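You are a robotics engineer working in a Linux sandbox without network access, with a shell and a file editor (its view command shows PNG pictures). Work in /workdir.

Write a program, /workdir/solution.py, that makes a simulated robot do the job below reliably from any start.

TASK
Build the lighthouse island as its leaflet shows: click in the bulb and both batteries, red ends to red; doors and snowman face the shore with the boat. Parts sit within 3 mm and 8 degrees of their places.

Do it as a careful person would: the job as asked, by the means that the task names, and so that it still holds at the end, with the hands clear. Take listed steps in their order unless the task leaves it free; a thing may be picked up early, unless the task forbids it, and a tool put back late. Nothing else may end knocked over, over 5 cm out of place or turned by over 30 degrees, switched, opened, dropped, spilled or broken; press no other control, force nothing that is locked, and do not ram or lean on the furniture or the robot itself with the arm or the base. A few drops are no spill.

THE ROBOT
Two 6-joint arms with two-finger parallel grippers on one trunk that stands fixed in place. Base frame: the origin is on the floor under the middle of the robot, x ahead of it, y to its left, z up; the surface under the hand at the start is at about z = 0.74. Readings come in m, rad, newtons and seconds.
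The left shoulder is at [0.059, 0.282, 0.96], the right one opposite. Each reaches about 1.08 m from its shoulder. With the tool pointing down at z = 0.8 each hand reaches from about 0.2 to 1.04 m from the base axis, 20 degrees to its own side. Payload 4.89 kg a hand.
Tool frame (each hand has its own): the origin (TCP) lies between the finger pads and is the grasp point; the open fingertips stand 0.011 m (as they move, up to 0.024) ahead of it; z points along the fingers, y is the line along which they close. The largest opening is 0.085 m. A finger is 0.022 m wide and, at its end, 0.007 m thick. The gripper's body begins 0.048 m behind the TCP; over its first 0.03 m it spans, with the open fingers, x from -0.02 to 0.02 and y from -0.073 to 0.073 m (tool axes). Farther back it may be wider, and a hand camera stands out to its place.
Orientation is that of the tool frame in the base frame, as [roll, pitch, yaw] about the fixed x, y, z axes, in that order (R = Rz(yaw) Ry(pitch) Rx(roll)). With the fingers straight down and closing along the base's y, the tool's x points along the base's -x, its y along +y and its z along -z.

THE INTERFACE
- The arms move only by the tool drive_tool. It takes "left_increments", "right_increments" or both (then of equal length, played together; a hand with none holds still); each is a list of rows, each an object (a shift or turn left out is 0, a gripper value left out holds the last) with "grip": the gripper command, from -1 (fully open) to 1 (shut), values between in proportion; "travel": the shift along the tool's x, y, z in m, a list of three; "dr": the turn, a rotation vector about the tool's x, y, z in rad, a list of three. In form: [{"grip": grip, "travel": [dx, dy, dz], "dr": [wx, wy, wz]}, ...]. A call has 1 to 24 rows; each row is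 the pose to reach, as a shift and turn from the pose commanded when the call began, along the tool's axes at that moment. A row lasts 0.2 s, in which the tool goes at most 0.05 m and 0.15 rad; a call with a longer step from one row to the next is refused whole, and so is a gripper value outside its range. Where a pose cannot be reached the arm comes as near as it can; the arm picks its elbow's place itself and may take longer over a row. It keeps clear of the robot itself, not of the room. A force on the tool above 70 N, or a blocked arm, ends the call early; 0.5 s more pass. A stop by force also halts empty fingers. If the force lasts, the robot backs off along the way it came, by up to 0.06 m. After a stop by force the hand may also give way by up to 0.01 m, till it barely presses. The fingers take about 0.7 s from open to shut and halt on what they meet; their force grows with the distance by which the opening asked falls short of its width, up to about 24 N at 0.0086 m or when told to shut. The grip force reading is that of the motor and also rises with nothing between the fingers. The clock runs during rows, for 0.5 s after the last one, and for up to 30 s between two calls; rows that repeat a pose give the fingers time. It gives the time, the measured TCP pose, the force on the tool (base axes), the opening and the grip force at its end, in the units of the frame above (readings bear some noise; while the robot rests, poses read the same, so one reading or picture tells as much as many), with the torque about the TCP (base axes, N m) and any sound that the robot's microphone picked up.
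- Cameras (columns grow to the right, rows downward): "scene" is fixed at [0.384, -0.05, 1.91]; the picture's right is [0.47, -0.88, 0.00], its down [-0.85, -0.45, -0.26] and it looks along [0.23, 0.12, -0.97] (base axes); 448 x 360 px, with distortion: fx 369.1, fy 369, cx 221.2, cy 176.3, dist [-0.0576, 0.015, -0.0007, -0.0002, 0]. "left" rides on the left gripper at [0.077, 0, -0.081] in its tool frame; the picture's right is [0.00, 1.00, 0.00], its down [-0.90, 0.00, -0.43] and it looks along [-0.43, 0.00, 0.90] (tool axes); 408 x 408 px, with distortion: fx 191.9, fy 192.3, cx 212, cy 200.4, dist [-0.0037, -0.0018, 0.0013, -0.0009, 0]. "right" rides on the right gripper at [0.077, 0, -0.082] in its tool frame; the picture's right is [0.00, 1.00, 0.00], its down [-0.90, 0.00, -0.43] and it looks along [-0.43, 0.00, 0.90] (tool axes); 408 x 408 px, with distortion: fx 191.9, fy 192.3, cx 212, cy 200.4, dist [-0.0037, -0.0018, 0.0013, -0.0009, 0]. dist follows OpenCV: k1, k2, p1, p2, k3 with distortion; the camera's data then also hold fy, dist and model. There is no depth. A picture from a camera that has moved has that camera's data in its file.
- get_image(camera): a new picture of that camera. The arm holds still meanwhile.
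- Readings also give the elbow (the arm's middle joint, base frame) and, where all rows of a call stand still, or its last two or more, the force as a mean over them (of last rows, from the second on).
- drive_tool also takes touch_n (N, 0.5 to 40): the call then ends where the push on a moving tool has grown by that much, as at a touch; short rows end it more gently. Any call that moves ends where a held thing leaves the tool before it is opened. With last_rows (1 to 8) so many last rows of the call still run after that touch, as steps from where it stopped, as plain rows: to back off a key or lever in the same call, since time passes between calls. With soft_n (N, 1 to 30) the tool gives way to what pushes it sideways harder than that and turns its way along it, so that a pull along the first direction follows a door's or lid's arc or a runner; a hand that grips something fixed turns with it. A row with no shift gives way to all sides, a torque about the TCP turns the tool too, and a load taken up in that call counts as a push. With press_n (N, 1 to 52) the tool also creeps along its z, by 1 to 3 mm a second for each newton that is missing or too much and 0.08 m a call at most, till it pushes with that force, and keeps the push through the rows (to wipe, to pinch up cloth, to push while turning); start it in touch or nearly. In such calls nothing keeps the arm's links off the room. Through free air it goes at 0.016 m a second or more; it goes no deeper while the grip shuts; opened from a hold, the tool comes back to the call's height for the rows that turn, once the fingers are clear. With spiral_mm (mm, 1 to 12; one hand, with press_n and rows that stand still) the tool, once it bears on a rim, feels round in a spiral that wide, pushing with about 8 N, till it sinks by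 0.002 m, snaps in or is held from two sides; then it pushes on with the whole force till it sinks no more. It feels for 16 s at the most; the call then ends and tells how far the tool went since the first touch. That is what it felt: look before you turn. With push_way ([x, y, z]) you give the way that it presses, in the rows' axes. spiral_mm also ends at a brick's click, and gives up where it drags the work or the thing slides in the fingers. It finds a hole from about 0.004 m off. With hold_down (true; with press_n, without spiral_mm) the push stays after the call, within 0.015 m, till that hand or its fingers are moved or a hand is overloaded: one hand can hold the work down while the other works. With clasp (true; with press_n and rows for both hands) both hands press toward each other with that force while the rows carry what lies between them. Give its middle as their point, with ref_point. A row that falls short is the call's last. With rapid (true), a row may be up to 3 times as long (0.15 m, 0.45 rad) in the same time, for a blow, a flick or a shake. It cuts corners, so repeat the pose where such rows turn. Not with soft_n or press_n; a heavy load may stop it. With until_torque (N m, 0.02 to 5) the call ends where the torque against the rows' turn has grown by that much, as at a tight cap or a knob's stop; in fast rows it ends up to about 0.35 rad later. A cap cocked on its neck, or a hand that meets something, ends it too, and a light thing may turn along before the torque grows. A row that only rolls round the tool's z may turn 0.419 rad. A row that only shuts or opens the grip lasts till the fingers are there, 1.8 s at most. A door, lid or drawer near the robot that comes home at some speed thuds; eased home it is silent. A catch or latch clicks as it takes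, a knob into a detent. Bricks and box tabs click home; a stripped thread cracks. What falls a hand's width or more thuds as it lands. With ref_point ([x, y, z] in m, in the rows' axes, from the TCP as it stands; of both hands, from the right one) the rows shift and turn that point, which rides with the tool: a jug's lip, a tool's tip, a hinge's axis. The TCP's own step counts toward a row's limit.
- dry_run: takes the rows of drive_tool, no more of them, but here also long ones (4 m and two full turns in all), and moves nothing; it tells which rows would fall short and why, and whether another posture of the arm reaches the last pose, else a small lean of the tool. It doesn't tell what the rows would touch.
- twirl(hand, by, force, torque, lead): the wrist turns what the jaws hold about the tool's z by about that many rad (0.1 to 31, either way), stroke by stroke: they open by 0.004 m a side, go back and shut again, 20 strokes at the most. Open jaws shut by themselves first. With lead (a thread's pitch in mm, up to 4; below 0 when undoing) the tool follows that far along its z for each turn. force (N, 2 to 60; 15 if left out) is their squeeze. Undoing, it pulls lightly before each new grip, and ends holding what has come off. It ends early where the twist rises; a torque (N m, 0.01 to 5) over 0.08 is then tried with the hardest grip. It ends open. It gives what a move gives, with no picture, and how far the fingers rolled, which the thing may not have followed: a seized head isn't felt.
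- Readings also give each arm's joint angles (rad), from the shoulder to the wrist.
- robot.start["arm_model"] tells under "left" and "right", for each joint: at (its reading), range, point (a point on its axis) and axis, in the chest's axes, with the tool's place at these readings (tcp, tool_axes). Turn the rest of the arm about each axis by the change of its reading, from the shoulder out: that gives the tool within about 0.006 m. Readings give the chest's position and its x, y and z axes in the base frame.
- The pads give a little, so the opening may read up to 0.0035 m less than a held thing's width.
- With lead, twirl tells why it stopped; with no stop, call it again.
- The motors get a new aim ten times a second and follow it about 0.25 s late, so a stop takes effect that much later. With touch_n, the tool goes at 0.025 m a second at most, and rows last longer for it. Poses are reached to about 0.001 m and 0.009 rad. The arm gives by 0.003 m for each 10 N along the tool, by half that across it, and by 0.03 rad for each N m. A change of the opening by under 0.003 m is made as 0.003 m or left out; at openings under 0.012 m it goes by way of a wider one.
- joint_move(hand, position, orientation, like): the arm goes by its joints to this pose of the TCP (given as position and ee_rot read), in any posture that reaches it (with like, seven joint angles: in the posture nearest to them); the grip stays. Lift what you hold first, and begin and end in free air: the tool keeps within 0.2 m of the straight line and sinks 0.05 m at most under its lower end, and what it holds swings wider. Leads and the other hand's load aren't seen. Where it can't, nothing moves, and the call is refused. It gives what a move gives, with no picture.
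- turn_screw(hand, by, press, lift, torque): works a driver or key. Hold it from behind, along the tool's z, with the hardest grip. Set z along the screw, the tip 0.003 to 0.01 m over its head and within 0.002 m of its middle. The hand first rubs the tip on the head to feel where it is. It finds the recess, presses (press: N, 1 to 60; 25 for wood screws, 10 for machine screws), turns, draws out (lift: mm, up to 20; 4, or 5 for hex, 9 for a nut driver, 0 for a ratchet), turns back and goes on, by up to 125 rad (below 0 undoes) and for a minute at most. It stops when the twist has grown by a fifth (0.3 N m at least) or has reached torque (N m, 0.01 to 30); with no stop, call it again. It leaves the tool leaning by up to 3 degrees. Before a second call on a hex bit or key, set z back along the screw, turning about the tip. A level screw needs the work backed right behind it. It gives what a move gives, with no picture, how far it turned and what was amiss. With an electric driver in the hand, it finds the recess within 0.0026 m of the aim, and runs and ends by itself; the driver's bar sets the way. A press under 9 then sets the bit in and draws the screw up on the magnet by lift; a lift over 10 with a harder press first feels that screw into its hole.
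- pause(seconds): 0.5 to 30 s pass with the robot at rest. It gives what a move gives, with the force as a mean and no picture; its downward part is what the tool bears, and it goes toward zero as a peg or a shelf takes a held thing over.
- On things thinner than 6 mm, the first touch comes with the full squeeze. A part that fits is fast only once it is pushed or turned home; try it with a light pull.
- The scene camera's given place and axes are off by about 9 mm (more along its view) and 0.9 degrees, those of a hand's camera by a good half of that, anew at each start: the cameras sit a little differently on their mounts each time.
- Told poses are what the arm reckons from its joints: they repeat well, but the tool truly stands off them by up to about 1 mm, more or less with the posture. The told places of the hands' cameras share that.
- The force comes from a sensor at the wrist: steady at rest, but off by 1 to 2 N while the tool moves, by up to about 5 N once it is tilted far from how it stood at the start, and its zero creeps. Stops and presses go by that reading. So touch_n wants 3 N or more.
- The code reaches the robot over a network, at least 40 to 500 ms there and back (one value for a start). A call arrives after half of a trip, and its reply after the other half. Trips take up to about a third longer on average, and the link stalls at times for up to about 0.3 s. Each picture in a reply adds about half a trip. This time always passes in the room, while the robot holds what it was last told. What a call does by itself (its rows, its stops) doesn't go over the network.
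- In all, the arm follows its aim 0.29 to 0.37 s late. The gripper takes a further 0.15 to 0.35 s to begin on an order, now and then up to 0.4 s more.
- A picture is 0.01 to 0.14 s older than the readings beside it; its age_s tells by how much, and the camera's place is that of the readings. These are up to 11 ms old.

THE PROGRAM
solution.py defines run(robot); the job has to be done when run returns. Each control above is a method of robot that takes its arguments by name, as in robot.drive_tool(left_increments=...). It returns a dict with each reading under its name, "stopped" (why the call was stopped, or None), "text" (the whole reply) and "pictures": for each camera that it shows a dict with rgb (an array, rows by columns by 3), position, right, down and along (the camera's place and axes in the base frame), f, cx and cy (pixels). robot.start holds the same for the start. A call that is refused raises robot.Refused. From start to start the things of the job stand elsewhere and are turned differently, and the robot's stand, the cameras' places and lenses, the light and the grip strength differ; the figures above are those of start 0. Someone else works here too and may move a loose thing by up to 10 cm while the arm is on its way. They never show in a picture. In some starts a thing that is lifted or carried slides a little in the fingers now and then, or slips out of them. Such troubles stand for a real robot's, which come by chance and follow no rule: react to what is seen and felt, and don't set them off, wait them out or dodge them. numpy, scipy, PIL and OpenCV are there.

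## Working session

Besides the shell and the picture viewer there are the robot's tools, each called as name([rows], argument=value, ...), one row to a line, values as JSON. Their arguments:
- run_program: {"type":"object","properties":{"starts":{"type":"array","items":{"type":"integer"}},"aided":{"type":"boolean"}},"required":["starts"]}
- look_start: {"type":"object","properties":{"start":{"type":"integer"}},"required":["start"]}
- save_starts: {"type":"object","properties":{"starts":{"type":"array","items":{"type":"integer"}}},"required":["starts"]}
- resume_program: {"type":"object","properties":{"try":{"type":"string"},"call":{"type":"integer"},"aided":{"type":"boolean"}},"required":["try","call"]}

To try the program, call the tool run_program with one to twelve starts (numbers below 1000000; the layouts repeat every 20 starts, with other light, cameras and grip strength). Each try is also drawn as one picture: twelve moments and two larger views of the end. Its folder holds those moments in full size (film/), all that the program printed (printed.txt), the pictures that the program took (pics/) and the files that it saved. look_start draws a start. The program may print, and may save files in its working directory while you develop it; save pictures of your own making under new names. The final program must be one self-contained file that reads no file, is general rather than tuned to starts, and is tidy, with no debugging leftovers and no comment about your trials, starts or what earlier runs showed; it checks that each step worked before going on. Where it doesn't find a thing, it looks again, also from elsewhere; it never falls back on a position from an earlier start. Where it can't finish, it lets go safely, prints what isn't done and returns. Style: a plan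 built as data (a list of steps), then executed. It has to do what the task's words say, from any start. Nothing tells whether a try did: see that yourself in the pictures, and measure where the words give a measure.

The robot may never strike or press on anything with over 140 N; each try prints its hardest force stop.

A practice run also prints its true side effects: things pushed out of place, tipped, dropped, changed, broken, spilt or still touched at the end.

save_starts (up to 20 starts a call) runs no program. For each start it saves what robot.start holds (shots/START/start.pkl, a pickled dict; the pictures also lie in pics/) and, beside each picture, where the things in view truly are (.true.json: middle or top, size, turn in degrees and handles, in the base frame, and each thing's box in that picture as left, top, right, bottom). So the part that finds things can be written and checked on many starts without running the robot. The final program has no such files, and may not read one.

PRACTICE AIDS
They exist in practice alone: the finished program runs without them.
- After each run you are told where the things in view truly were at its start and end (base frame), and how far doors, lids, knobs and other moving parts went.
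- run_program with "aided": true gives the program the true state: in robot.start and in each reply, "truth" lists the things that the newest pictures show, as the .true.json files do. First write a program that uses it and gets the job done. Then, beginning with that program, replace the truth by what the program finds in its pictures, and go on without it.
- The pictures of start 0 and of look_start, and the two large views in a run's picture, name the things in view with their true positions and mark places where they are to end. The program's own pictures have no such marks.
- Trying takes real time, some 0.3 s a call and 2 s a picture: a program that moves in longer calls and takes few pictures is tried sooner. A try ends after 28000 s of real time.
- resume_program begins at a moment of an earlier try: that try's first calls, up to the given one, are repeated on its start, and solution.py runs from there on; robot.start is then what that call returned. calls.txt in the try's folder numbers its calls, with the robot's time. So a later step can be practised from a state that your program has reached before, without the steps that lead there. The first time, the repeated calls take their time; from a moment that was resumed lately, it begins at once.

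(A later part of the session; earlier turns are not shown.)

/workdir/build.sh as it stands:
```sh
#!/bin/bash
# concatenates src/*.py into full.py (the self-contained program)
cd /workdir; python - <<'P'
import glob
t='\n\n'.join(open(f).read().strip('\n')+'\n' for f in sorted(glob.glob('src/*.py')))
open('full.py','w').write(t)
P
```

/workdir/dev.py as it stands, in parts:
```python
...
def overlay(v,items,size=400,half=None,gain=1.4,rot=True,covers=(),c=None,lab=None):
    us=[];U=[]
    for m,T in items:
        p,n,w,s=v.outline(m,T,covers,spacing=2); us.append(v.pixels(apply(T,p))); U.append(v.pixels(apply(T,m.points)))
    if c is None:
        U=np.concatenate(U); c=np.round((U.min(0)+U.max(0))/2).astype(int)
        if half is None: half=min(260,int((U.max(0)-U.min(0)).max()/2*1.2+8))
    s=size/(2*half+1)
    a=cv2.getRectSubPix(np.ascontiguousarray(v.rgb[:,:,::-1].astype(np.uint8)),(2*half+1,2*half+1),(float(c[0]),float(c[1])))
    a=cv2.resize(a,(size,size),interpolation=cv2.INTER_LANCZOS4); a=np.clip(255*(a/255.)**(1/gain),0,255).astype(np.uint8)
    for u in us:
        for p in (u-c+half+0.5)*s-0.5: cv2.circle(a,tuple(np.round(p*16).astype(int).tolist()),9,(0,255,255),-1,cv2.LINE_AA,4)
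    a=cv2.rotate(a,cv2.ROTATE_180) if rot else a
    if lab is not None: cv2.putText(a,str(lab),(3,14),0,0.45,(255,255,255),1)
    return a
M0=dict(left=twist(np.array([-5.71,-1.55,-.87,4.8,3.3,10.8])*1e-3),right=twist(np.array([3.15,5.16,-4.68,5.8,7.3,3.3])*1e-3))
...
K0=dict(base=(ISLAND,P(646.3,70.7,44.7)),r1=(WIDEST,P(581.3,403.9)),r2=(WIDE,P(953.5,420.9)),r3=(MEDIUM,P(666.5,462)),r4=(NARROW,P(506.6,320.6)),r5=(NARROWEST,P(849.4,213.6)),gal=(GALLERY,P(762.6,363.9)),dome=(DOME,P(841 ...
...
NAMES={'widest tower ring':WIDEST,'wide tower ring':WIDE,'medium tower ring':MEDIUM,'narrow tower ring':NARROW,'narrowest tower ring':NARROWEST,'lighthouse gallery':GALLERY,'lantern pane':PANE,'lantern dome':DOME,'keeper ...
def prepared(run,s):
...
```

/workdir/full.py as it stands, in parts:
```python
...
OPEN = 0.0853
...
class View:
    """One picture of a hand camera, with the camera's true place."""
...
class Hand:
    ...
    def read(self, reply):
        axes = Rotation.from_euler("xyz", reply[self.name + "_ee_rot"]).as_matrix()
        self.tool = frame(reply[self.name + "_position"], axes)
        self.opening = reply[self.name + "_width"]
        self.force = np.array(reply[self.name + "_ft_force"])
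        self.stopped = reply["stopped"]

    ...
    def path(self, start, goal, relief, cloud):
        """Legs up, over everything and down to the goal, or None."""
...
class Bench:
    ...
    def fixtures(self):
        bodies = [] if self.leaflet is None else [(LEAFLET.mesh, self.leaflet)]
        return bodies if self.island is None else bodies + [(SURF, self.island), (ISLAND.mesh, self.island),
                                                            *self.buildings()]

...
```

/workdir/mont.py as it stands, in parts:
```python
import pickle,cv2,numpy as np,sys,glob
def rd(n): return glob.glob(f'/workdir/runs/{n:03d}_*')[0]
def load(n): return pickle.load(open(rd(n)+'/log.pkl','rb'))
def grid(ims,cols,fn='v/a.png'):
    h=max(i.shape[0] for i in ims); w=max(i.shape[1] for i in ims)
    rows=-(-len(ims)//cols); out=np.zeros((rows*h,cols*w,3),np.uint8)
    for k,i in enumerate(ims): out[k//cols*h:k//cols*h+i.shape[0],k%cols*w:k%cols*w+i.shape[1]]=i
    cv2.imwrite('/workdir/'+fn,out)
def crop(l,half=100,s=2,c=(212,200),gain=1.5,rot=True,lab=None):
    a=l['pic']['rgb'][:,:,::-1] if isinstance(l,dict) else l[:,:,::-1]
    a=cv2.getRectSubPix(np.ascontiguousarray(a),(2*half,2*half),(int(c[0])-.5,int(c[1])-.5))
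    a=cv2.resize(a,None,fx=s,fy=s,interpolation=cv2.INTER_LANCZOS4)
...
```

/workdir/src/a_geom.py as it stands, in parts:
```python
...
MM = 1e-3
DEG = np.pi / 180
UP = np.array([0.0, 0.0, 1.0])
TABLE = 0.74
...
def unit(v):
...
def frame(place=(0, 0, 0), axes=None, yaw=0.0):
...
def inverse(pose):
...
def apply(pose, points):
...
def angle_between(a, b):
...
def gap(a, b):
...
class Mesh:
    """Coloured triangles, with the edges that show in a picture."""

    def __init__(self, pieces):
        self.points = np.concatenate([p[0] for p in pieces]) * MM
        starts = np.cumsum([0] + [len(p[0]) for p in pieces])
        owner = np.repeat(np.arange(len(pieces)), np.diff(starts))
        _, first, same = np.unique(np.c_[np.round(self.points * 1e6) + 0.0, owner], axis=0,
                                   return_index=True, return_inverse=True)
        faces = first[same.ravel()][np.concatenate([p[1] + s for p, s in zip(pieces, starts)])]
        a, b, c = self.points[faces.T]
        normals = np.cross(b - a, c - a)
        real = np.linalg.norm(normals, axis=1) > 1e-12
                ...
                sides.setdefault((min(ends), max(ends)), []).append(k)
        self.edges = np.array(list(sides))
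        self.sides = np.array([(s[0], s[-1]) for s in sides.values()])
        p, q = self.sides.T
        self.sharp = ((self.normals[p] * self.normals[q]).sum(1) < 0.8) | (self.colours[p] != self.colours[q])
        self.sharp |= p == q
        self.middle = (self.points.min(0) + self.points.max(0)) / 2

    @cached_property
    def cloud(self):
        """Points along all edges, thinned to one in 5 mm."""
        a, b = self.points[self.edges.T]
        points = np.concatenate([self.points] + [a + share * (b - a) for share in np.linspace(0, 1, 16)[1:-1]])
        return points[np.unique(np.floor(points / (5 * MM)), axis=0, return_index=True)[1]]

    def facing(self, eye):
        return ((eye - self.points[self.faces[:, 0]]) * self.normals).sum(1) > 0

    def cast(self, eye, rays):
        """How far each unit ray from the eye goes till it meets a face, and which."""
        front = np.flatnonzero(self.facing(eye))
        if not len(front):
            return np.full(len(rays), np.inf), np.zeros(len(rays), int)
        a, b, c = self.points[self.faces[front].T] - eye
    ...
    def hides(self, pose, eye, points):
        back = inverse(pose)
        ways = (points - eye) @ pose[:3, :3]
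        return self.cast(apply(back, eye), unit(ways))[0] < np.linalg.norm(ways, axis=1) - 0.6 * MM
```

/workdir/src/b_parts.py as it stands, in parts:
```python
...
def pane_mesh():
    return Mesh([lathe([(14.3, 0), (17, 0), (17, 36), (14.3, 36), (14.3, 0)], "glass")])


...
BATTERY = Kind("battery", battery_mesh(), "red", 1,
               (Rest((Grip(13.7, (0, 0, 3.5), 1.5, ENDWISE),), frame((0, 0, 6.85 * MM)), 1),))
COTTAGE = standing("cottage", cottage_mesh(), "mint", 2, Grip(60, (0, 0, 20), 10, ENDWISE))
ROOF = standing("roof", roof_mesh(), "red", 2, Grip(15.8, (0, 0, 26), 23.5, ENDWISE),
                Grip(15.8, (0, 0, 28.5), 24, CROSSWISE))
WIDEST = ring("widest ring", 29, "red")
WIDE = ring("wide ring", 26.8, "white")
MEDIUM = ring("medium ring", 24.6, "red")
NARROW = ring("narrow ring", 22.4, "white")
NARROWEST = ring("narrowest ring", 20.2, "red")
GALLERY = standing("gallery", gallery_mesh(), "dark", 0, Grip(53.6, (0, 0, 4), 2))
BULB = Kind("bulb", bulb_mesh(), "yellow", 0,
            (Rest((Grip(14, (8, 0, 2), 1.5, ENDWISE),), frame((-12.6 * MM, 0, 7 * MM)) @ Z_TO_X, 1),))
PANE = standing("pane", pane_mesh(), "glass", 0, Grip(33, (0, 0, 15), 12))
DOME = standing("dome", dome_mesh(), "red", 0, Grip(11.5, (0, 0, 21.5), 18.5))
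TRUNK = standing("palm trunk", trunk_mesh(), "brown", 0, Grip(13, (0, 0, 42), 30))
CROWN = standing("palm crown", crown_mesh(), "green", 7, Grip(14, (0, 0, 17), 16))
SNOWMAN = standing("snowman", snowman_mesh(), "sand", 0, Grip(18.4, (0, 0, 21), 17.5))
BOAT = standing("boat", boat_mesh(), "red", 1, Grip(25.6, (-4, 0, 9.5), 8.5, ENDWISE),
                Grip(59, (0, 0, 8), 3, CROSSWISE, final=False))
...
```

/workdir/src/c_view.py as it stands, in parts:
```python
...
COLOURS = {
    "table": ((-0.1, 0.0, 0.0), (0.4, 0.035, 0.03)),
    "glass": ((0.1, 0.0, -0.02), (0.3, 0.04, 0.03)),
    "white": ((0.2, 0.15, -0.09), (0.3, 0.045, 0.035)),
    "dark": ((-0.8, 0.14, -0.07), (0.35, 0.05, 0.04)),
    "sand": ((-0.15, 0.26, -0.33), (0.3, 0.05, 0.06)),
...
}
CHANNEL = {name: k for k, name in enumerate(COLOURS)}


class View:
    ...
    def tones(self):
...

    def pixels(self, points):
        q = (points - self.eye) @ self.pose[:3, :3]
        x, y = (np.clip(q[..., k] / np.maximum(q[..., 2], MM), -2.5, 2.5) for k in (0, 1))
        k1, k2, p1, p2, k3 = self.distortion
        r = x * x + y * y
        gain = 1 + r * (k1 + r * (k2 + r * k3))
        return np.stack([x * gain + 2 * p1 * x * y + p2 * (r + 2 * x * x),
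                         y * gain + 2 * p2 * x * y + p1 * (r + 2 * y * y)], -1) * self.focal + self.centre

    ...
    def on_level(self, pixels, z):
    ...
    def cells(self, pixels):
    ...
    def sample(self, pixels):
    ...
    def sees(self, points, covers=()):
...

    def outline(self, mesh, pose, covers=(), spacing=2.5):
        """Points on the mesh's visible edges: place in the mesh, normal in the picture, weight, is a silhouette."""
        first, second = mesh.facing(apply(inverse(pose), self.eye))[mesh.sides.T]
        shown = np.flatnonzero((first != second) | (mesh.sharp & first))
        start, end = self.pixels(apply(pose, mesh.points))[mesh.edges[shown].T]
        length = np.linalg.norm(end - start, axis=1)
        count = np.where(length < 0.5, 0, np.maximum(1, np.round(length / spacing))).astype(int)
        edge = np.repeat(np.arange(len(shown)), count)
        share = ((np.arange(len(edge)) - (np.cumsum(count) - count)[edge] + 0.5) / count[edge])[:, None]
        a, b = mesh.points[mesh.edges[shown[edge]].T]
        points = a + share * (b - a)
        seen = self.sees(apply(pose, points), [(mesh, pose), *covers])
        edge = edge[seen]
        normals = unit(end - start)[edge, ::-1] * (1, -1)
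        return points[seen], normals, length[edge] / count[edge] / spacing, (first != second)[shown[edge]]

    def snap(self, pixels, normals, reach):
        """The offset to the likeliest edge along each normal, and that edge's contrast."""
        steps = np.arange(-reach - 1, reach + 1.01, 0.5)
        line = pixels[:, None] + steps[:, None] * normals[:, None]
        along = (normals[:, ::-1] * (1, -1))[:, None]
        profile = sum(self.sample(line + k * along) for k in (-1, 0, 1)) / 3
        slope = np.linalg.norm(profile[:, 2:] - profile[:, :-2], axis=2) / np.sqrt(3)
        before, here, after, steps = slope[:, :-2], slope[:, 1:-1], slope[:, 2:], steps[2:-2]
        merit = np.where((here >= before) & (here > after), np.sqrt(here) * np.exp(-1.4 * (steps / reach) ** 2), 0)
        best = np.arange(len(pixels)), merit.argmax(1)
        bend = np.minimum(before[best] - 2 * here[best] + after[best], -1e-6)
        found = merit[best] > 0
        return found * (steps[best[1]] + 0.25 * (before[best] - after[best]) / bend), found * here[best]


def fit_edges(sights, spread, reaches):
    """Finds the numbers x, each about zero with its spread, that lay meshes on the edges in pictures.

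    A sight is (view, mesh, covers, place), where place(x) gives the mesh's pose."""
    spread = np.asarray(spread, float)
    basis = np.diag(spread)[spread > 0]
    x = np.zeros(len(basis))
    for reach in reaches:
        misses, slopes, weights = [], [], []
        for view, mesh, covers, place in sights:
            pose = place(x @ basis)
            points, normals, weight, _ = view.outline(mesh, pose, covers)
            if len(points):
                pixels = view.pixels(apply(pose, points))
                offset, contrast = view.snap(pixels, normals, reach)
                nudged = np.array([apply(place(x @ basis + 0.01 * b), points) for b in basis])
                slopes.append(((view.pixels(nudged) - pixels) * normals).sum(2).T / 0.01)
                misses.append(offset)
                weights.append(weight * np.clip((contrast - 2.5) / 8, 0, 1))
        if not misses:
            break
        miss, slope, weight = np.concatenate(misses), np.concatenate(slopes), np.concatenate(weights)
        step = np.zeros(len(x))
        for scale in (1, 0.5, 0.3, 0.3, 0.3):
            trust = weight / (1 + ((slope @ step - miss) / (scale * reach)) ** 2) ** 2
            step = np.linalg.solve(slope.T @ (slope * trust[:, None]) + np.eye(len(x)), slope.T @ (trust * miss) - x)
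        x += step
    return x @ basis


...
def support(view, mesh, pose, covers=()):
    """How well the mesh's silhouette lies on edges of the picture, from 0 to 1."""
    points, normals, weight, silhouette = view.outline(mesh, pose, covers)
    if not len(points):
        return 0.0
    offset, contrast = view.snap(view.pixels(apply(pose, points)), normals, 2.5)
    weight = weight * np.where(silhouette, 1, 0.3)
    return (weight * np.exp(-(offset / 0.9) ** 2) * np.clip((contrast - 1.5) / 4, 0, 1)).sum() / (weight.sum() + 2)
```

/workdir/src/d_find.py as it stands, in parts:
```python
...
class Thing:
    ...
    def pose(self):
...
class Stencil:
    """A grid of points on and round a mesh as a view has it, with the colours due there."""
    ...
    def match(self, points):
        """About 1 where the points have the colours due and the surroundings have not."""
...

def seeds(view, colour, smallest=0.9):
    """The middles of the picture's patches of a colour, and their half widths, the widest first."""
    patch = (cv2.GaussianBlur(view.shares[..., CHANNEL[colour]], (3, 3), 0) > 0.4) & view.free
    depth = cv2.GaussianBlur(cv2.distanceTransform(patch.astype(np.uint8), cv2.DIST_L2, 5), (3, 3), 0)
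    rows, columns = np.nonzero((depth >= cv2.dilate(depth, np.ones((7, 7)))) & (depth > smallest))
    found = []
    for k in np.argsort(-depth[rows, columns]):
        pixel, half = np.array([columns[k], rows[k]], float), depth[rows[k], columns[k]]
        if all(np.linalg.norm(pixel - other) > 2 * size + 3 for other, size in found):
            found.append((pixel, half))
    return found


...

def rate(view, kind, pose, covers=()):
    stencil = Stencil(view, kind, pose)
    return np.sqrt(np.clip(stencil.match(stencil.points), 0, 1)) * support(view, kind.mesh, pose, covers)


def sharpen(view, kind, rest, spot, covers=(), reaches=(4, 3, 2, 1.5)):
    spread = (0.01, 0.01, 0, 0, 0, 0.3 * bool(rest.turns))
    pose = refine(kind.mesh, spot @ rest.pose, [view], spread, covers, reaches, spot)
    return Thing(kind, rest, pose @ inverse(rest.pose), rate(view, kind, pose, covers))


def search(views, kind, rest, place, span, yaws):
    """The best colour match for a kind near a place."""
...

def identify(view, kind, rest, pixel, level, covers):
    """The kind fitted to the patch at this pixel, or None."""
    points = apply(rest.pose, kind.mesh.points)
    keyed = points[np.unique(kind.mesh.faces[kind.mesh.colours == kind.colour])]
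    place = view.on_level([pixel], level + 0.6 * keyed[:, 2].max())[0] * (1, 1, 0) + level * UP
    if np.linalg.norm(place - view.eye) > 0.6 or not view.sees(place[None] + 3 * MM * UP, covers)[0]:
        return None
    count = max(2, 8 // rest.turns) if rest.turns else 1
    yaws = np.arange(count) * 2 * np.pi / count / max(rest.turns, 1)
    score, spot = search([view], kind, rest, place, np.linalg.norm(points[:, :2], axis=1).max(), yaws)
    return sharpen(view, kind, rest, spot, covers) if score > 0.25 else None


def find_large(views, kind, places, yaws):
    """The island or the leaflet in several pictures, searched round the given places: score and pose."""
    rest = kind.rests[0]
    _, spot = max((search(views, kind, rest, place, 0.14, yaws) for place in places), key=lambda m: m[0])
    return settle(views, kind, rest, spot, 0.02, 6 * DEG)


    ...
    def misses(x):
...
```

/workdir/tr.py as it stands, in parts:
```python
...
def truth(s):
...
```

```bash
cd /workdir; python - <<'E'
t=open('src/a_geom.py').read()
t=t.replace('''    """Coloured triangles, with the edges that show in a picture."""

    def __init__(self, pieces):
''','''    """Coloured triangles. A clear thing shows by its hoops instead: radius, height, bright (1) or dark (-1)."""

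    def __init__(self, pieces, hoops=()):
        around = np.arange(36) * 10 * DEG
        self.hoops = np.array([(r * MM * np.cos(a), r * MM * np.sin(a), z * MM, shade)
                               for r, z, shade in hoops for a in around]).reshape(-1, 4)
''')
t=t.replace('''        back = inverse(pose)
        ways = (points - eye) @ pose[:3, :3]
        return self.cast(apply(back, eye), unit(ways))[0] < np.linalg.norm(ways, axis=1) - 0.6 * MM
''','''        if len(self.hoops):
            return np.zeros(len(points), bool)
        ways = (points - eye) @ pose[:3, :3]
        return self.cast(apply(inverse(pose), eye), unit(ways))[0] < np.linalg.norm(ways, axis=1) - 0.6 * MM
''')
open('src/a_geom.py','w').write(t)
t=open('src/b_parts.py').read()
t=t.replace('''(14.3, 36), (14.3, 0)], "glass")])''','''(14.3, 36), (14.3, 0)], "glass")],
                [(16.1, 0.4, 1), (16, 7, -1), (16, 27.2, -1), (15.6, 36.1, 1)])''')
open('src/b_parts.py','w').write(t)
t=open('src/c_view.py').read()
a=t.index('    def outline(self'); b=t.index('def fit_edges')
t=t[:a]+'''    def outline(self, mesh, pose, covers=(), spacing=2.5):
        """Points on what shows of the mesh's edges or hoops."""
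        if len(mesh.hoops):
            points, shade = mesh.hoops[:, :3], mesh.hoops[:, 3]
            way = self.pixels(apply(pose, points + 0.01 * np.cross(UP, points))) - self.pixels(apply(pose, points))
            weight = telling = np.ones(len(points))
        else:
            first, second = mesh.facing(apply(inverse(pose), self.eye))[mesh.sides.T]
            shown = np.flatnonzero((first != second) | (mesh.sharp & first))
            start, end = self.pixels(apply(pose, mesh.points))[mesh.edges[shown].T]
            length = np.linalg.norm(end - start, axis=1)
            count = np.where(length < 0.5, 0, np.maximum(1, np.round(length / spacing))).astype(int)
            edge = np.repeat(np.arange(len(shown)), count)
            share = ((np.arange(len(edge)) - (np.cumsum(count) - count)[edge] + 0.5) / count[edge])[:, None]
            a, b = mesh.points[mesh.edges[shown[edge]].T]
            points, way, shade = a + share * (b - a), (end - start)[edge], np.zeros(len(edge))
            weight = length[edge] / count[edge] / spacing
            telling = np.where((first != second)[shown[edge]], 1, 0.3)
        seen = self.sees(apply(pose, points), [(mesh, pose), *covers])
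        return Outline(points[seen], self.pixels(apply(pose, points[seen])), unit(way)[seen, ::-1] * (1, -1),
                       weight[seen], telling[seen], shade[seen])

    def snap(self, outline, reach):
        """The offset to the likeliest edge or line along each normal, and its contrast."""
        steps = np.arange(-reach - 2, reach + 2.01, 0.5)
        line = outline.pixels[:, None] + steps[:, None] * outline.normals[:, None]
        along = (outline.normals[:, ::-1] * (1, -1))[:, None]
        profile = sum(self.sample(line + k * along) for k in (-1, 0, 1)) / 3
        slope = np.linalg.norm(profile[:, 4:-2] - profile[:, 2:-4], axis=2) / np.sqrt(3)
        ridge = (2 * profile[:, 3:-3] - profile[:, 6:] - profile[:, :-6]).mean(2)
        signal = np.where(outline.shade[:, None], np.maximum(ridge * outline.shade[:, None], 0), slope)
        before, here, after, steps = signal[:, :-2], signal[:, 1:-1], signal[:, 2:], steps[4:-4]
        merit = np.where((here >= before) & (here > after), np.sqrt(here) * np.exp(-1.4 * (steps / reach) ** 2), 0)
        best = np.arange(len(line)), merit.argmax(1)
        bend = np.minimum(before[best] - 2 * here[best] + after[best], -1e-6)
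        found = merit[best] > 0
        return found * (steps[best[1]] + 0.25 * (before[best] - after[best]) / bend), found * here[best]


'''+t[b:]
a=t.index('            pose = place(x @ basis)\n'); b=t.index('        if not misses')
t=t[:a]+'''            outline = view.outline(mesh, place(x @ basis), covers)
            if len(outline.points):
                offset, contrast = view.snap(outline, reach)
                nudged = np.array([apply(place(x @ basis + 0.01 * b), outline.points) for b in basis])
                slopes.append(((view.pixels(nudged) - outline.pixels) * outline.normals).sum(2).T / 0.01)
                misses.append(offset)
                weights.append(outline.weight * np.clip((contrast - 2.5) / 8, 0, 1))
'''+t[b:]
a=t.index('    points, normals, weight, silhouette = view.outline')
t=t[:a]+'''    outline = view.outline(mesh, pose, covers)
    if not len(outline.points):
        return 0.0
    offset, contrast = view.snap(outline, 2.5)
    weight = outline.weight * outline.telling
    return (weight * np.exp(-(offset / 0.9) ** 2) * np.clip((contrast - 1.5) / 4, 0, 1)).sum() / (weight.sum() + 2)
'''
t=t.replace('''CHANNEL = {name: k for k, name in enumerate(COLOURS)}
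''','''CHANNEL = {name: k for k, name in enumerate(COLOURS)}
Outline = namedtuple("Outline", "points pixels normals weight telling shade")
''')
t=t.replace('''    def pixels(self, points):''','''    @cached_property
    def ridges(self):
        """Thin bright (up to 1) and dark (down to -1) lines on things of the table's hue."""
        light = self.tones[..., 0].astype(np.float32)
        plain = cv2.erode((np.abs(self.tones[..., 1:]).max(2) < 0.09).astype(np.uint8) * self.free, np.ones((3, 3)))
        return np.clip((light - cv2.GaussianBlur(light, (0, 0), 1.8)) / 0.025, -1, 1) * plain

    def pixels(self, points):''')
open('src/c_view.py','w').write(t)

t=open('src/d_find.py').read()
a=t.index('def rate('); b=t.index('def sharpen')
t=t[:a]+'''def hoop_match(view, mesh, pose, shifts):
    points = apply(pose, mesh.hoops[:, :3]) + shifts[:, None]
    return (view.ridges[view.cells(view.pixels(points))] * mesh.hoops[:, 3]).mean(1)


def rate(view, kind, pose, covers=()):
    """How surely the picture shows the kind in this pose, from 0 to 1."""
    if len(kind.mesh.hoops):
        looks = 2.5 * hoop_match(view, kind.mesh, pose, np.zeros((1, 3)))[0]
    else:
        stencil = Stencil(view, kind, pose)
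        looks = stencil.match(stencil.points)
    return np.sqrt(np.clip(looks, 0, 1)) * support(view, kind.mesh, pose, covers)


'''+t[b:]
a=t.index('def identify('); b=t.index('def find_large')
t=t[:a]+'''def yaws_of(rest, step):
    return np.arange(0, 360 / rest.turns - 1, step) * DEG if rest.turns else np.zeros(1)


def guesses(view, kind, rest, level, wanted):
    """Spots at a level where the picture may show the kind; `wanted` picks among places."""
    points = apply(rest.pose, kind.mesh.points)
    if len(kind.mesh.hoops):
        busy = cv2.blur(np.abs(view.ridges), (15, 15))
        pixels = np.argwhere(busy > 0.1 + np.median(busy[view.free]))[::2, ::-1]
        places = view.on_level(np.r_[pixels, [view.centre]], level + points[:, 2].max() / 2)
        places[:, 2] = level
        places = places[wanted(places)]
        for yaw in yaws_of(rest, 15) if len(places) else ():
            scores = hoop_match(view, kind.mesh, frame(yaw=yaw) @ rest.pose, places)
            if scores.max() > 0.15:
                yield frame(places[scores.argmax()], yaw=yaw)
        return
    height = 0.6 * points[kind.mesh.faces[kind.mesh.colours == kind.colour], 2].max()
    for pixel, _ in seeds(view, kind.colour):
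        place = view.on_level([pixel], level + height) - height * UP
        if wanted(place)[0]:
            span = np.linalg.norm(points[:, :2], axis=1).max()
            score, spot = search([view], kind, rest, place[0], span, yaws_of(rest, 45 if rest.turns < 4 else 26))
            if score > 0.25:
                yield spot


'''+t[b:]
t=t.replace('''    patch = (cv2.GaussianBlur(view.shares''','''    patch = (cv2.GaussianBlur(view.shares''').replace("def seeds(view, colour, smallest=0.9):","@lru_cache(maxsize=16)\ndef seeds(view, colour, smallest=0.9):")
open('src/d_find.py','w').write(t)
t=open('dev.py').read()
t=t.replace("p,n,w,s=v.outline(m,T,covers,spacing=2); us.append(v.pixels(apply(T,p)))","us.append(v.outline(m,T,covers,spacing=2).pixels)")
open('dev.py','w').write(t)
E
./build.sh; cat > t9.py <<'E'
from dev import *
from tr import truth
import time,collections
KINDS=[BATTERY,COTTAGE,ROOF,WIDEST,WIDE,MEDIUM,NARROW,NARROWEST,GALLERY,BULB,PANE,DOME,TRUNK,CROWN,SNOWMAN,BOAT]
for s in (0,8,5):
    b,V=prepared(10,s); covers=b.fixtures(); S=[]; t=time.time()
    for v in V:
        if v.tag!='survey': continue
        def wanted(p):
            ok=np.linalg.norm(p-v.eye,axis=1)<.5
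            ok[ok]=v.sees(p[ok]+3*MM*UP,covers); return ok
        for k in KINDS:
            for spot in guesses(v,k,k.rests[0],TABLE,wanted):
                th=sharpen(v,k,k.rests[0],spot,covers); S.append(th)
    print('start',s,len(S),'%.1f s'%(time.time()-t))
    S.sort(key=lambda t:-t.score); acc=[]
    for th in S:
        near=[a for a in acc if gap(a[0].spot,th.spot)<.03]
        if near: near[0].append(th)
        else: acc.append([th])
    T=truth(s)
    for a in acc:
        if a[0].score<.15: continue
        c=apply(a[0].pose,a[0].kind.mesh.middle); tr=[x for x in T if np.linalg.norm(np.array(x['centre'][:2])-c[:2])<.02]
        riv=[x for x in a if x.kind is not a[0].kind][:1]
        print('  %-14s %.2f'%(a[0].kind.name,a[0].score),np.round([x.score for x in a[1:] if x.kind is a[0].kind][:2],2),'rival',[(x.kind.name,round(float(x.score),2)) for x in riv],('OK' if NAMES[tr[0]['name']] is a[0].kind else 'WRONG',np.round((c-tr[0]['centre'])[:2]*1e3).tolist()) if tr else c[:2])
E
python t9.py
```

```text
start 0 168 11.7 s
  roof           0.86 [0.77 0.76] rival [('widest ring', 0.33)] ('OK', [0.0, -1.0])
  pane           0.83 [0.77 0.77] rival [] ('OK', [-1.0, -0.0])
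  dome           0.82 [0.75] rival [('narrowest ring', 0.5)] ('OK', [-1.0, -1.0])
  medium ring    0.80 [] rival [('dome', 0.38)] ('OK', [-1.0, -1.0])
  bulb           0.75 [0.67 0.59] rival [] [ 0.886 -0.04 ]
  palm crown     0.75 [0.69 0.67] rival [] ('OK', [2.0, 1.0])
  narrowest ring 0.75 [0.74 0.73] rival [('dome', 0.41)] ('OK', [-1.0, 0.0])
  palm crown     0.75 [0.65] rival [] ('OK', [1.0, -2.0])
  battery        0.74 [0.7  0.61] rival [] [0.875 0.124]
  widest ring    0.73 [0.73] rival [('medium ring', 0.31)] ('OK', [-1.0, -0.0])
  battery        0.73 [0.69 0.69] rival [] [0.837 0.029]
  narrow ring    0.70 [0.64 0.14] rival [('wide ring', 0.27)] ('OK', [-0.0, -0.0])
  cottage        0.69 [0.69 0.69] rival [] ('OK', [-1.0, -0.0])
  wide ring      0.68 [0.67] rival [('narrow ring', 0.33)] ('OK', [-2.0, -0.0])
  palm trunk     0.67 [0.64 0.61] rival [] ('OK', [-1.0, -1.0])
  snowman        0.60 [0.59 0.57] rival [] [ 0.852 -0.225]
  palm trunk     0.60 [0.56 0.28] rival [] ('OK', [-0.0, -0.0])
  boat           0.59 [0.59 0.53] rival [] ('OK', [-0.0, -0.0])
  gallery        0.45 [] rival [('wide ring', 0.21)] ('OK', [1.0, -1.0])
  dome           0.30 [0.28 0.13] rival [('medium ring', 0.19)] [ 0.723 -0.201]
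  wide ring      0.29 [0.27] rival [('narrow ring', 0.29)] [ 0.963 -0.608]
  narrowest ring 0.24 [] rival [('dome', 0.23)] [ 0.767 -0.143]
  narrow ring    0.24 [] rival [('wide ring', 0.21)] [ 0.956 -0.684]
  dome           0.22 [] rival [] [ 0.732 -0.14 ]
  dome           0.22 [] rival [('pane', 0.09)] [ 0.759 -0.202]
  palm trunk     0.20 [] rival [] [ 0.907 -0.208]
  narrow ring    0.20 [] rival [] [ 1.087 -0.603]
  narrow ring    0.18 [] rival [('wide ring', 0.18)] [ 0.948 -0.752]
  narrow ring    0.17 [] rival [('wide ring', 0.13)] [1.159 0.531]
start 8 162 11.1 s
  roof           0.80 [0.27] rival [('medium ring', 0.24)] ('OK', [-1.0, -0.0])
  pane           0.75 [0.66] rival [] ('OK', [-1.0, -0.0])
  wide ring      0.73 [0.63 0.48] rival [('narrow ring', 0.33)] ('OK', [-0.0, -1.0])
  widest ring    0.69 [0.63] rival [('medium ring', 0.27)] ('OK', [-2.0, -0.0])
  narrowest ring 0.68 [0.67 0.66] rival [('dome', 0.41)] ('OK', [-1.0, -1.0])
  medium ring    0.67 [0.64 0.62] rival [('narrowest ring', 0.33)] ('OK', [1.0, -0.0])
  bulb           0.67 [0.59 0.41] rival [] [0.643 0.233]
  palm crown     0.64 [0.55] rival [] ('OK', [2.0, -2.0])
  cottage        0.63 [0.63 0.63] rival [] ('OK', [1.0, -0.0])
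  battery        0.61 [0.52 0.47] rival [] [0.702 0.032]
  palm crown     0.60 [0.58 0.49] rival [] ('OK', [2.0, 0.0])
  palm trunk     0.59 [0.54] rival [] ('OK', [0.0, -1.0])
  palm trunk     0.54 [0.5  0.49] rival [] ('OK', [-0.0, 0.0])
  narrow ring    0.54 [0.5  0.39] rival [('wide ring', 0.23)] ('OK', [1.0, -1.0])
  snowman        0.54 [0.51 0.5 ] rival [] [ 0.664 -0.227]
  dome           0.52 [0.31] rival [('narrowest ring', 0.25)] ('OK', [-1.0, 0.0])
  battery        0.51 [0.38 0.32] rival [('pane', 0.19)] [ 0.711 -0.147]
  gallery        0.44 [0.43 0.43] rival [] ('OK', [-0.0, -2.0])
  boat           0.40 [0.39 0.38] rival [] ('OK', [1.0, -1.0])
  narrowest ring 0.28 [] rival [('dome', 0.17)] [ 0.419 -0.506]
  wide ring      0.22 [] rival [] [1.033 0.132]
  narrow ring    0.22 [] rival [('wide ring', 0.2)] [1.008 0.367]
  wide ring      0.22 [] rival [('narrow ring', 0.21)] [1.124 0.502]
  narrow ring    0.21 [] rival [('wide ring', 0.14)] [0.807 0.305]
  wide ring      0.19 [] rival [('narrow ring', 0.18)] [1.114 0.385]
  narrow ring    0.17 [] rival [('wide ring', 0.16)] [ 0.99  -0.585]
  dome           0.15 [] rival [] [ 0.37 -0.49]
start 5 196 11.3 s
  roof           0.82 [0.82 0.81] rival [('widest ring', 0.31)] ('OK', [1.0, -0.0])
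  pane           0.80 [0.79 0.75] rival [] ('OK', [0.0, -0.0])
  narrow ring    0.79 [0.7  0.66] rival [('wide ring', 0.36)] ('OK', [-1.0, 0.0])
  bulb           0.77 [0.76 0.51] rival [] [0.836 0.06 ]
  palm crown     0.76 [0.68] rival [] ('OK', [1.0, 1.0])
  widest ring    0.75 [0.71 0.67] rival [('medium ring', 0.36)] ('OK', [-2.0, -0.0])
  medium ring    0.73 [0.72 0.66] rival [('narrowest ring', 0.36)] ('OK', [1.0, -1.0])
  dome           0.71 [0.67 0.67] rival [('narrowest ring', 0.27)] ('OK', [0.0, -0.0])
  battery        0.70 [0.66] rival [] [ 0.784 -0.103]
  palm crown     0.70 [0.65 0.61] rival [] ('OK', [1.0, -1.0])
  cottage        0.69 [0.69 0.69] rival [] ('OK', [0.0, 0.0])
  narrowest ring 0.69 [0.69 0.67] rival [('dome', 0.43)] ('OK', [-0.0, -1.0])
  palm trunk     0.69 [0.69 0.6 ] rival [] ('OK', [0.0, 0.0])
  palm trunk     0.69 [0.61 0.38] rival [] ('OK', [1.0, -1.0])
  battery        0.65 [0.6  0.54] rival [] [ 0.776 -0.179]
  snowman        0.60 [0.56 0.55] rival [] [ 0.842 -0.206]
  wide ring      0.59 [0.53 0.35] rival [('narrow ring', 0.32)] ('OK', [-1.0, -1.0])
  boat           0.53 [0.52] rival [] ('OK', [0.0, -0.0])
  gallery        0.51 [0.51 0.4 ] rival [] ('OK', [-1.0, -1.0])
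  narrowest ring 0.41 [] rival [('dome', 0.26)] [ 0.676 -0.528]
  palm trunk     0.31 [] rival [] [ 1.196 -0.025]
  wide ring      0.26 [] rival [('narrow ring', 0.22)] [ 1.179 -0.585]
  wide ring      0.25 [] rival [('narrow ring', 0.23)] [1.159 0.225]
  wide ring      0.23 [] rival [('narrow ring', 0.21)] [ 0.981 -0.754]
  narrow ring    0.23 [] rival [('wide ring', 0.22)] [1.178 0.329]
  narrow ring    0.21 [] rival [('wide ring', 0.12)] [0.596 0.369]
  narrow ring    0.21 [] rival [('wide ring', 0.19)] [0.982 0.059]
  narrow ring    0.19 [] rival [('wide ring', 0.16)] [0.824 0.301]
  wide ring      0.18 [] rival [('narrow ring', 0.16)] [1.29  0.262]
  wide ring      0.17 [] rival [] [1.03  0.434]
  narrow ring    0.17 [] rival [('wide ring', 0.14)] [1.011 0.299]
  wide ring      0.16 [0.13] rival [('narrow ring', 0.08)] [1.056 0.056]
```

```bash
cd /workdir; cat > t10.py <<'E'
from dev import *
def unwrap(v,T,prof,z0,z1,s=8):
    a=np.radians(np.arange(-180,180,.75))-np.pi/2; z=np.arange(z1,z0,-1/s); r=np.interp(z,[p[1] for p in prof],[p[0] for p in prof])
    pts=np.stack([r[:,None]*np.cos(a),r[:,None]*np.sin(a),z[:,None]+0*a],-1)*MM
    im=v.sample(v.pixels(apply(T,pts)))[:,:,::-1]; e=apply(inverse(T),v.eye); back=np.cos(a-np.arctan2(e[1],e[0]))<0.15
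    im=np.clip(255*(np.clip(im,0,255)/255)**.7,0,255).astype(np.uint8).copy(); im[:,back]//=3
    im[::4,240]=(0,255,255)
    for zz in range(0,int(z1),10): im[min(int((z1-zz)*s),len(z)-1),::8]=(0,255,255)
    cv2.putText(im,'%d'%(angle_between(e,UP)/DEG),(3,14),0,.5,(255,255,255),1)
    return im
SN=[(12,0),(14,6.7),(12.1,14.8),(6.9,18.9),(9.7,23.3),(9.5,27.1),(8.6,30.4),(5.7,34.1),(6.8,36.7),(6.8,41.1),(6.9,43.7),(5.9,43.8),(1.2,51.5)]
ims=[]
for l in load(7):
    if l['tag']=='snow': ims.append(unwrap(View(l['pic'],M0['right'],OPEN,np.zeros(3)),K0['snow'][1],SN,0,48,6))
for l in load(5):
    if l['tag']=='r1': ims.append(unwrap(View(l['pic'],M0['left'],OPEN,np.zeros(3)),K0['r1'][1],[(29.5,0),(27.2,26)],0,26))
grid(ims,3)
E
python t10.py; python - <<'E'
import sys; sys.path.insert(0,'/workdir')
from dev import *
a=cv2.imread('v/a.png'); L=load(9)
ims=[crop(l,60,4,c=(212,200),rot=False) for l in L if l['tag'] in('snow_5','r1_5','cot_5')]
v=[View(l['pic'],M0['right'],OPEN,np.zeros(3)) for l in load(7) if l['tag']=='cot']
T=K0['cot'][1]; v=min(v,key=lambda v:apply(inverse(T),v.eye)[1])
X,Z=np.meshgrid(np.arange(-40,40,1/6),np.arange(40,0,-1/6)); im=np.clip(v.sample(v.pixels(apply(T,np.stack([X,X*0-30.3,Z],-1)*MM)))[:,:,::-1]*1.4,0,255).astype(np.uint8)
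im[::60,::6]=255; im[::6,::60]=255
grid(ims+[im],4,'v/b.png'); b=cv2.imread('v/b.png'); b=cv2.resize(b,(a.shape[1],b.shape[0]*a.shape[1]//b.shape[1])); cv2.imwrite('v/a.png',np.r_[a,b])
E
```

```text
(no output)
```

View /workdir/v/a.png

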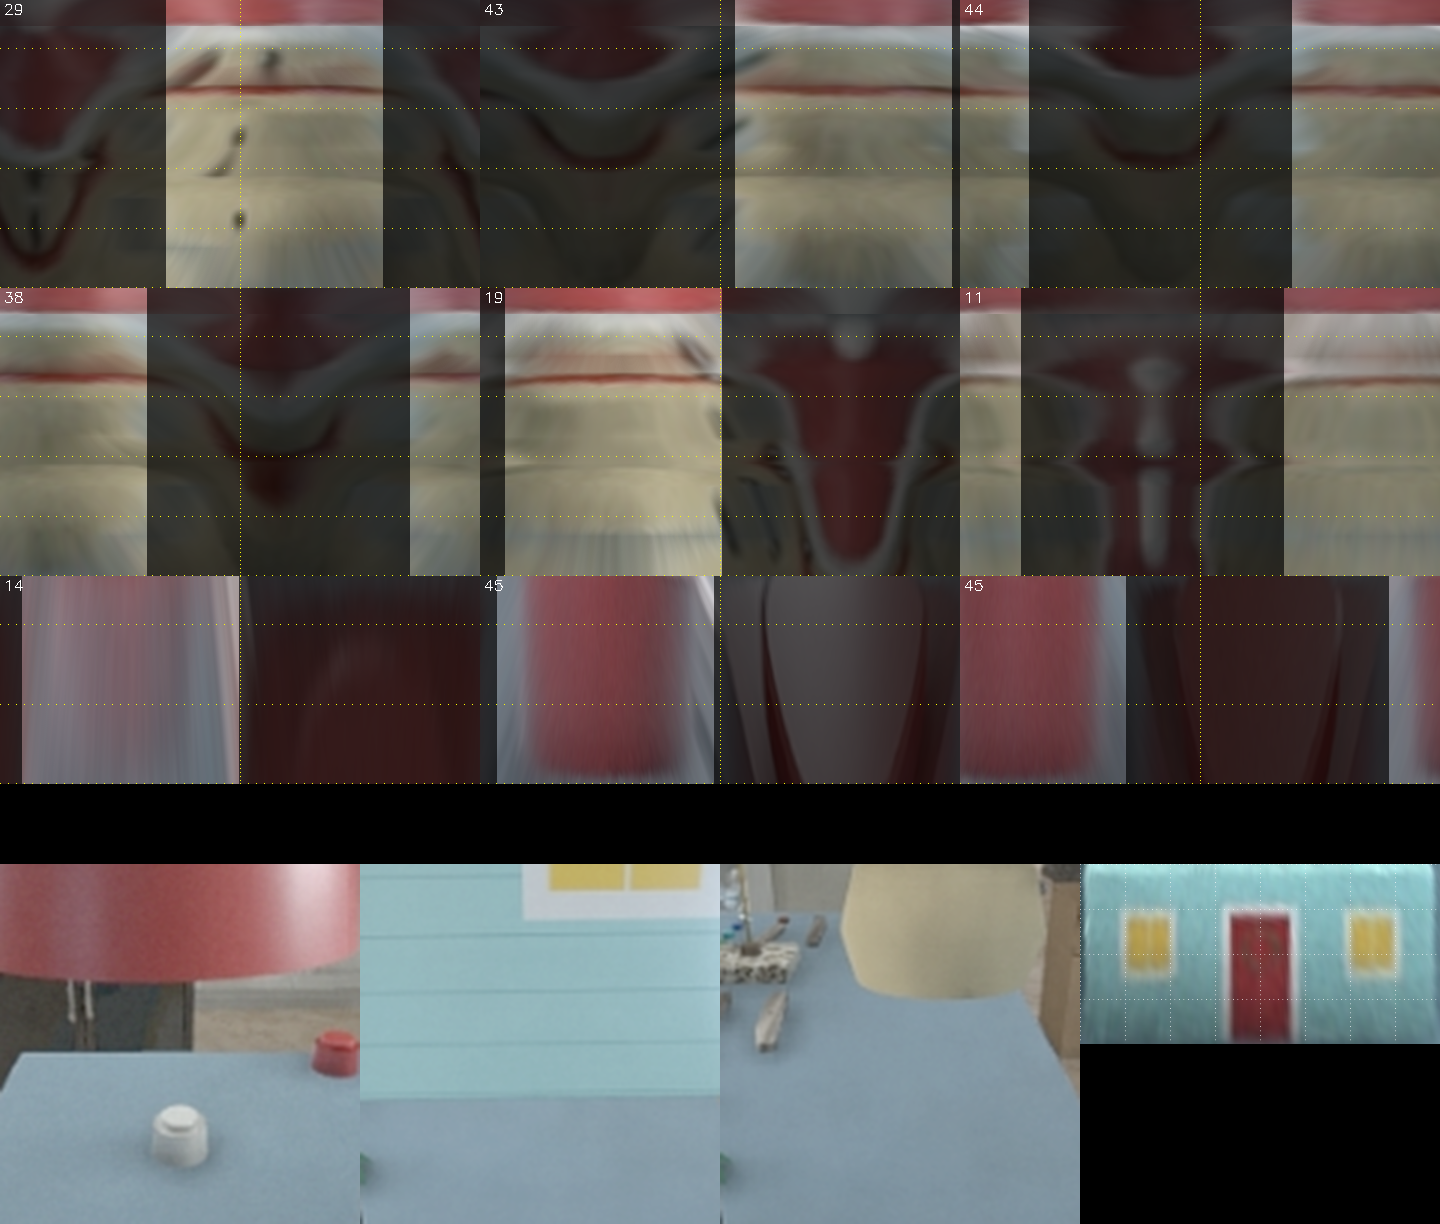

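```bash
cd /workdir; cat > t11.py <<'E'
from dev import *
from tr import truth
exec(open('t10.py').read().split('SN=')[0])
ims=[]
for s in (0,8,5):
    b,V=prepared(10,s); t=[t for t in truth(s) if t['name']=='widest tower ring'][0]; T=frame([*t['centre'][:2],.74],yaw=t['yaw']*DEG)
    W=[]
    for v in V:
        e=apply(inverse(T),v.eye); q=-unit(e)[1]/np.linalg.norm(e)
        if v.sees(apply(T,WIDEST.mesh.points)).all(): W.append((q,v))
    for q,v in sorted(W,key=lambda w:-w[0])[:2]:
        T2=sharpen(v,WIDEST,WIDEST.rests[0],T).pose
        ims.append(np.r_[unwrap(v,T2,[(29.5,0),(27.2,26)],0,26),overlay(v,[],480,30,c=np.round(v.pixels(T2[:3,3]+.012*UP)).astype(int))[100:380]])
grid(ims,3)
E
python t11.py
```

```text
(no output)
```

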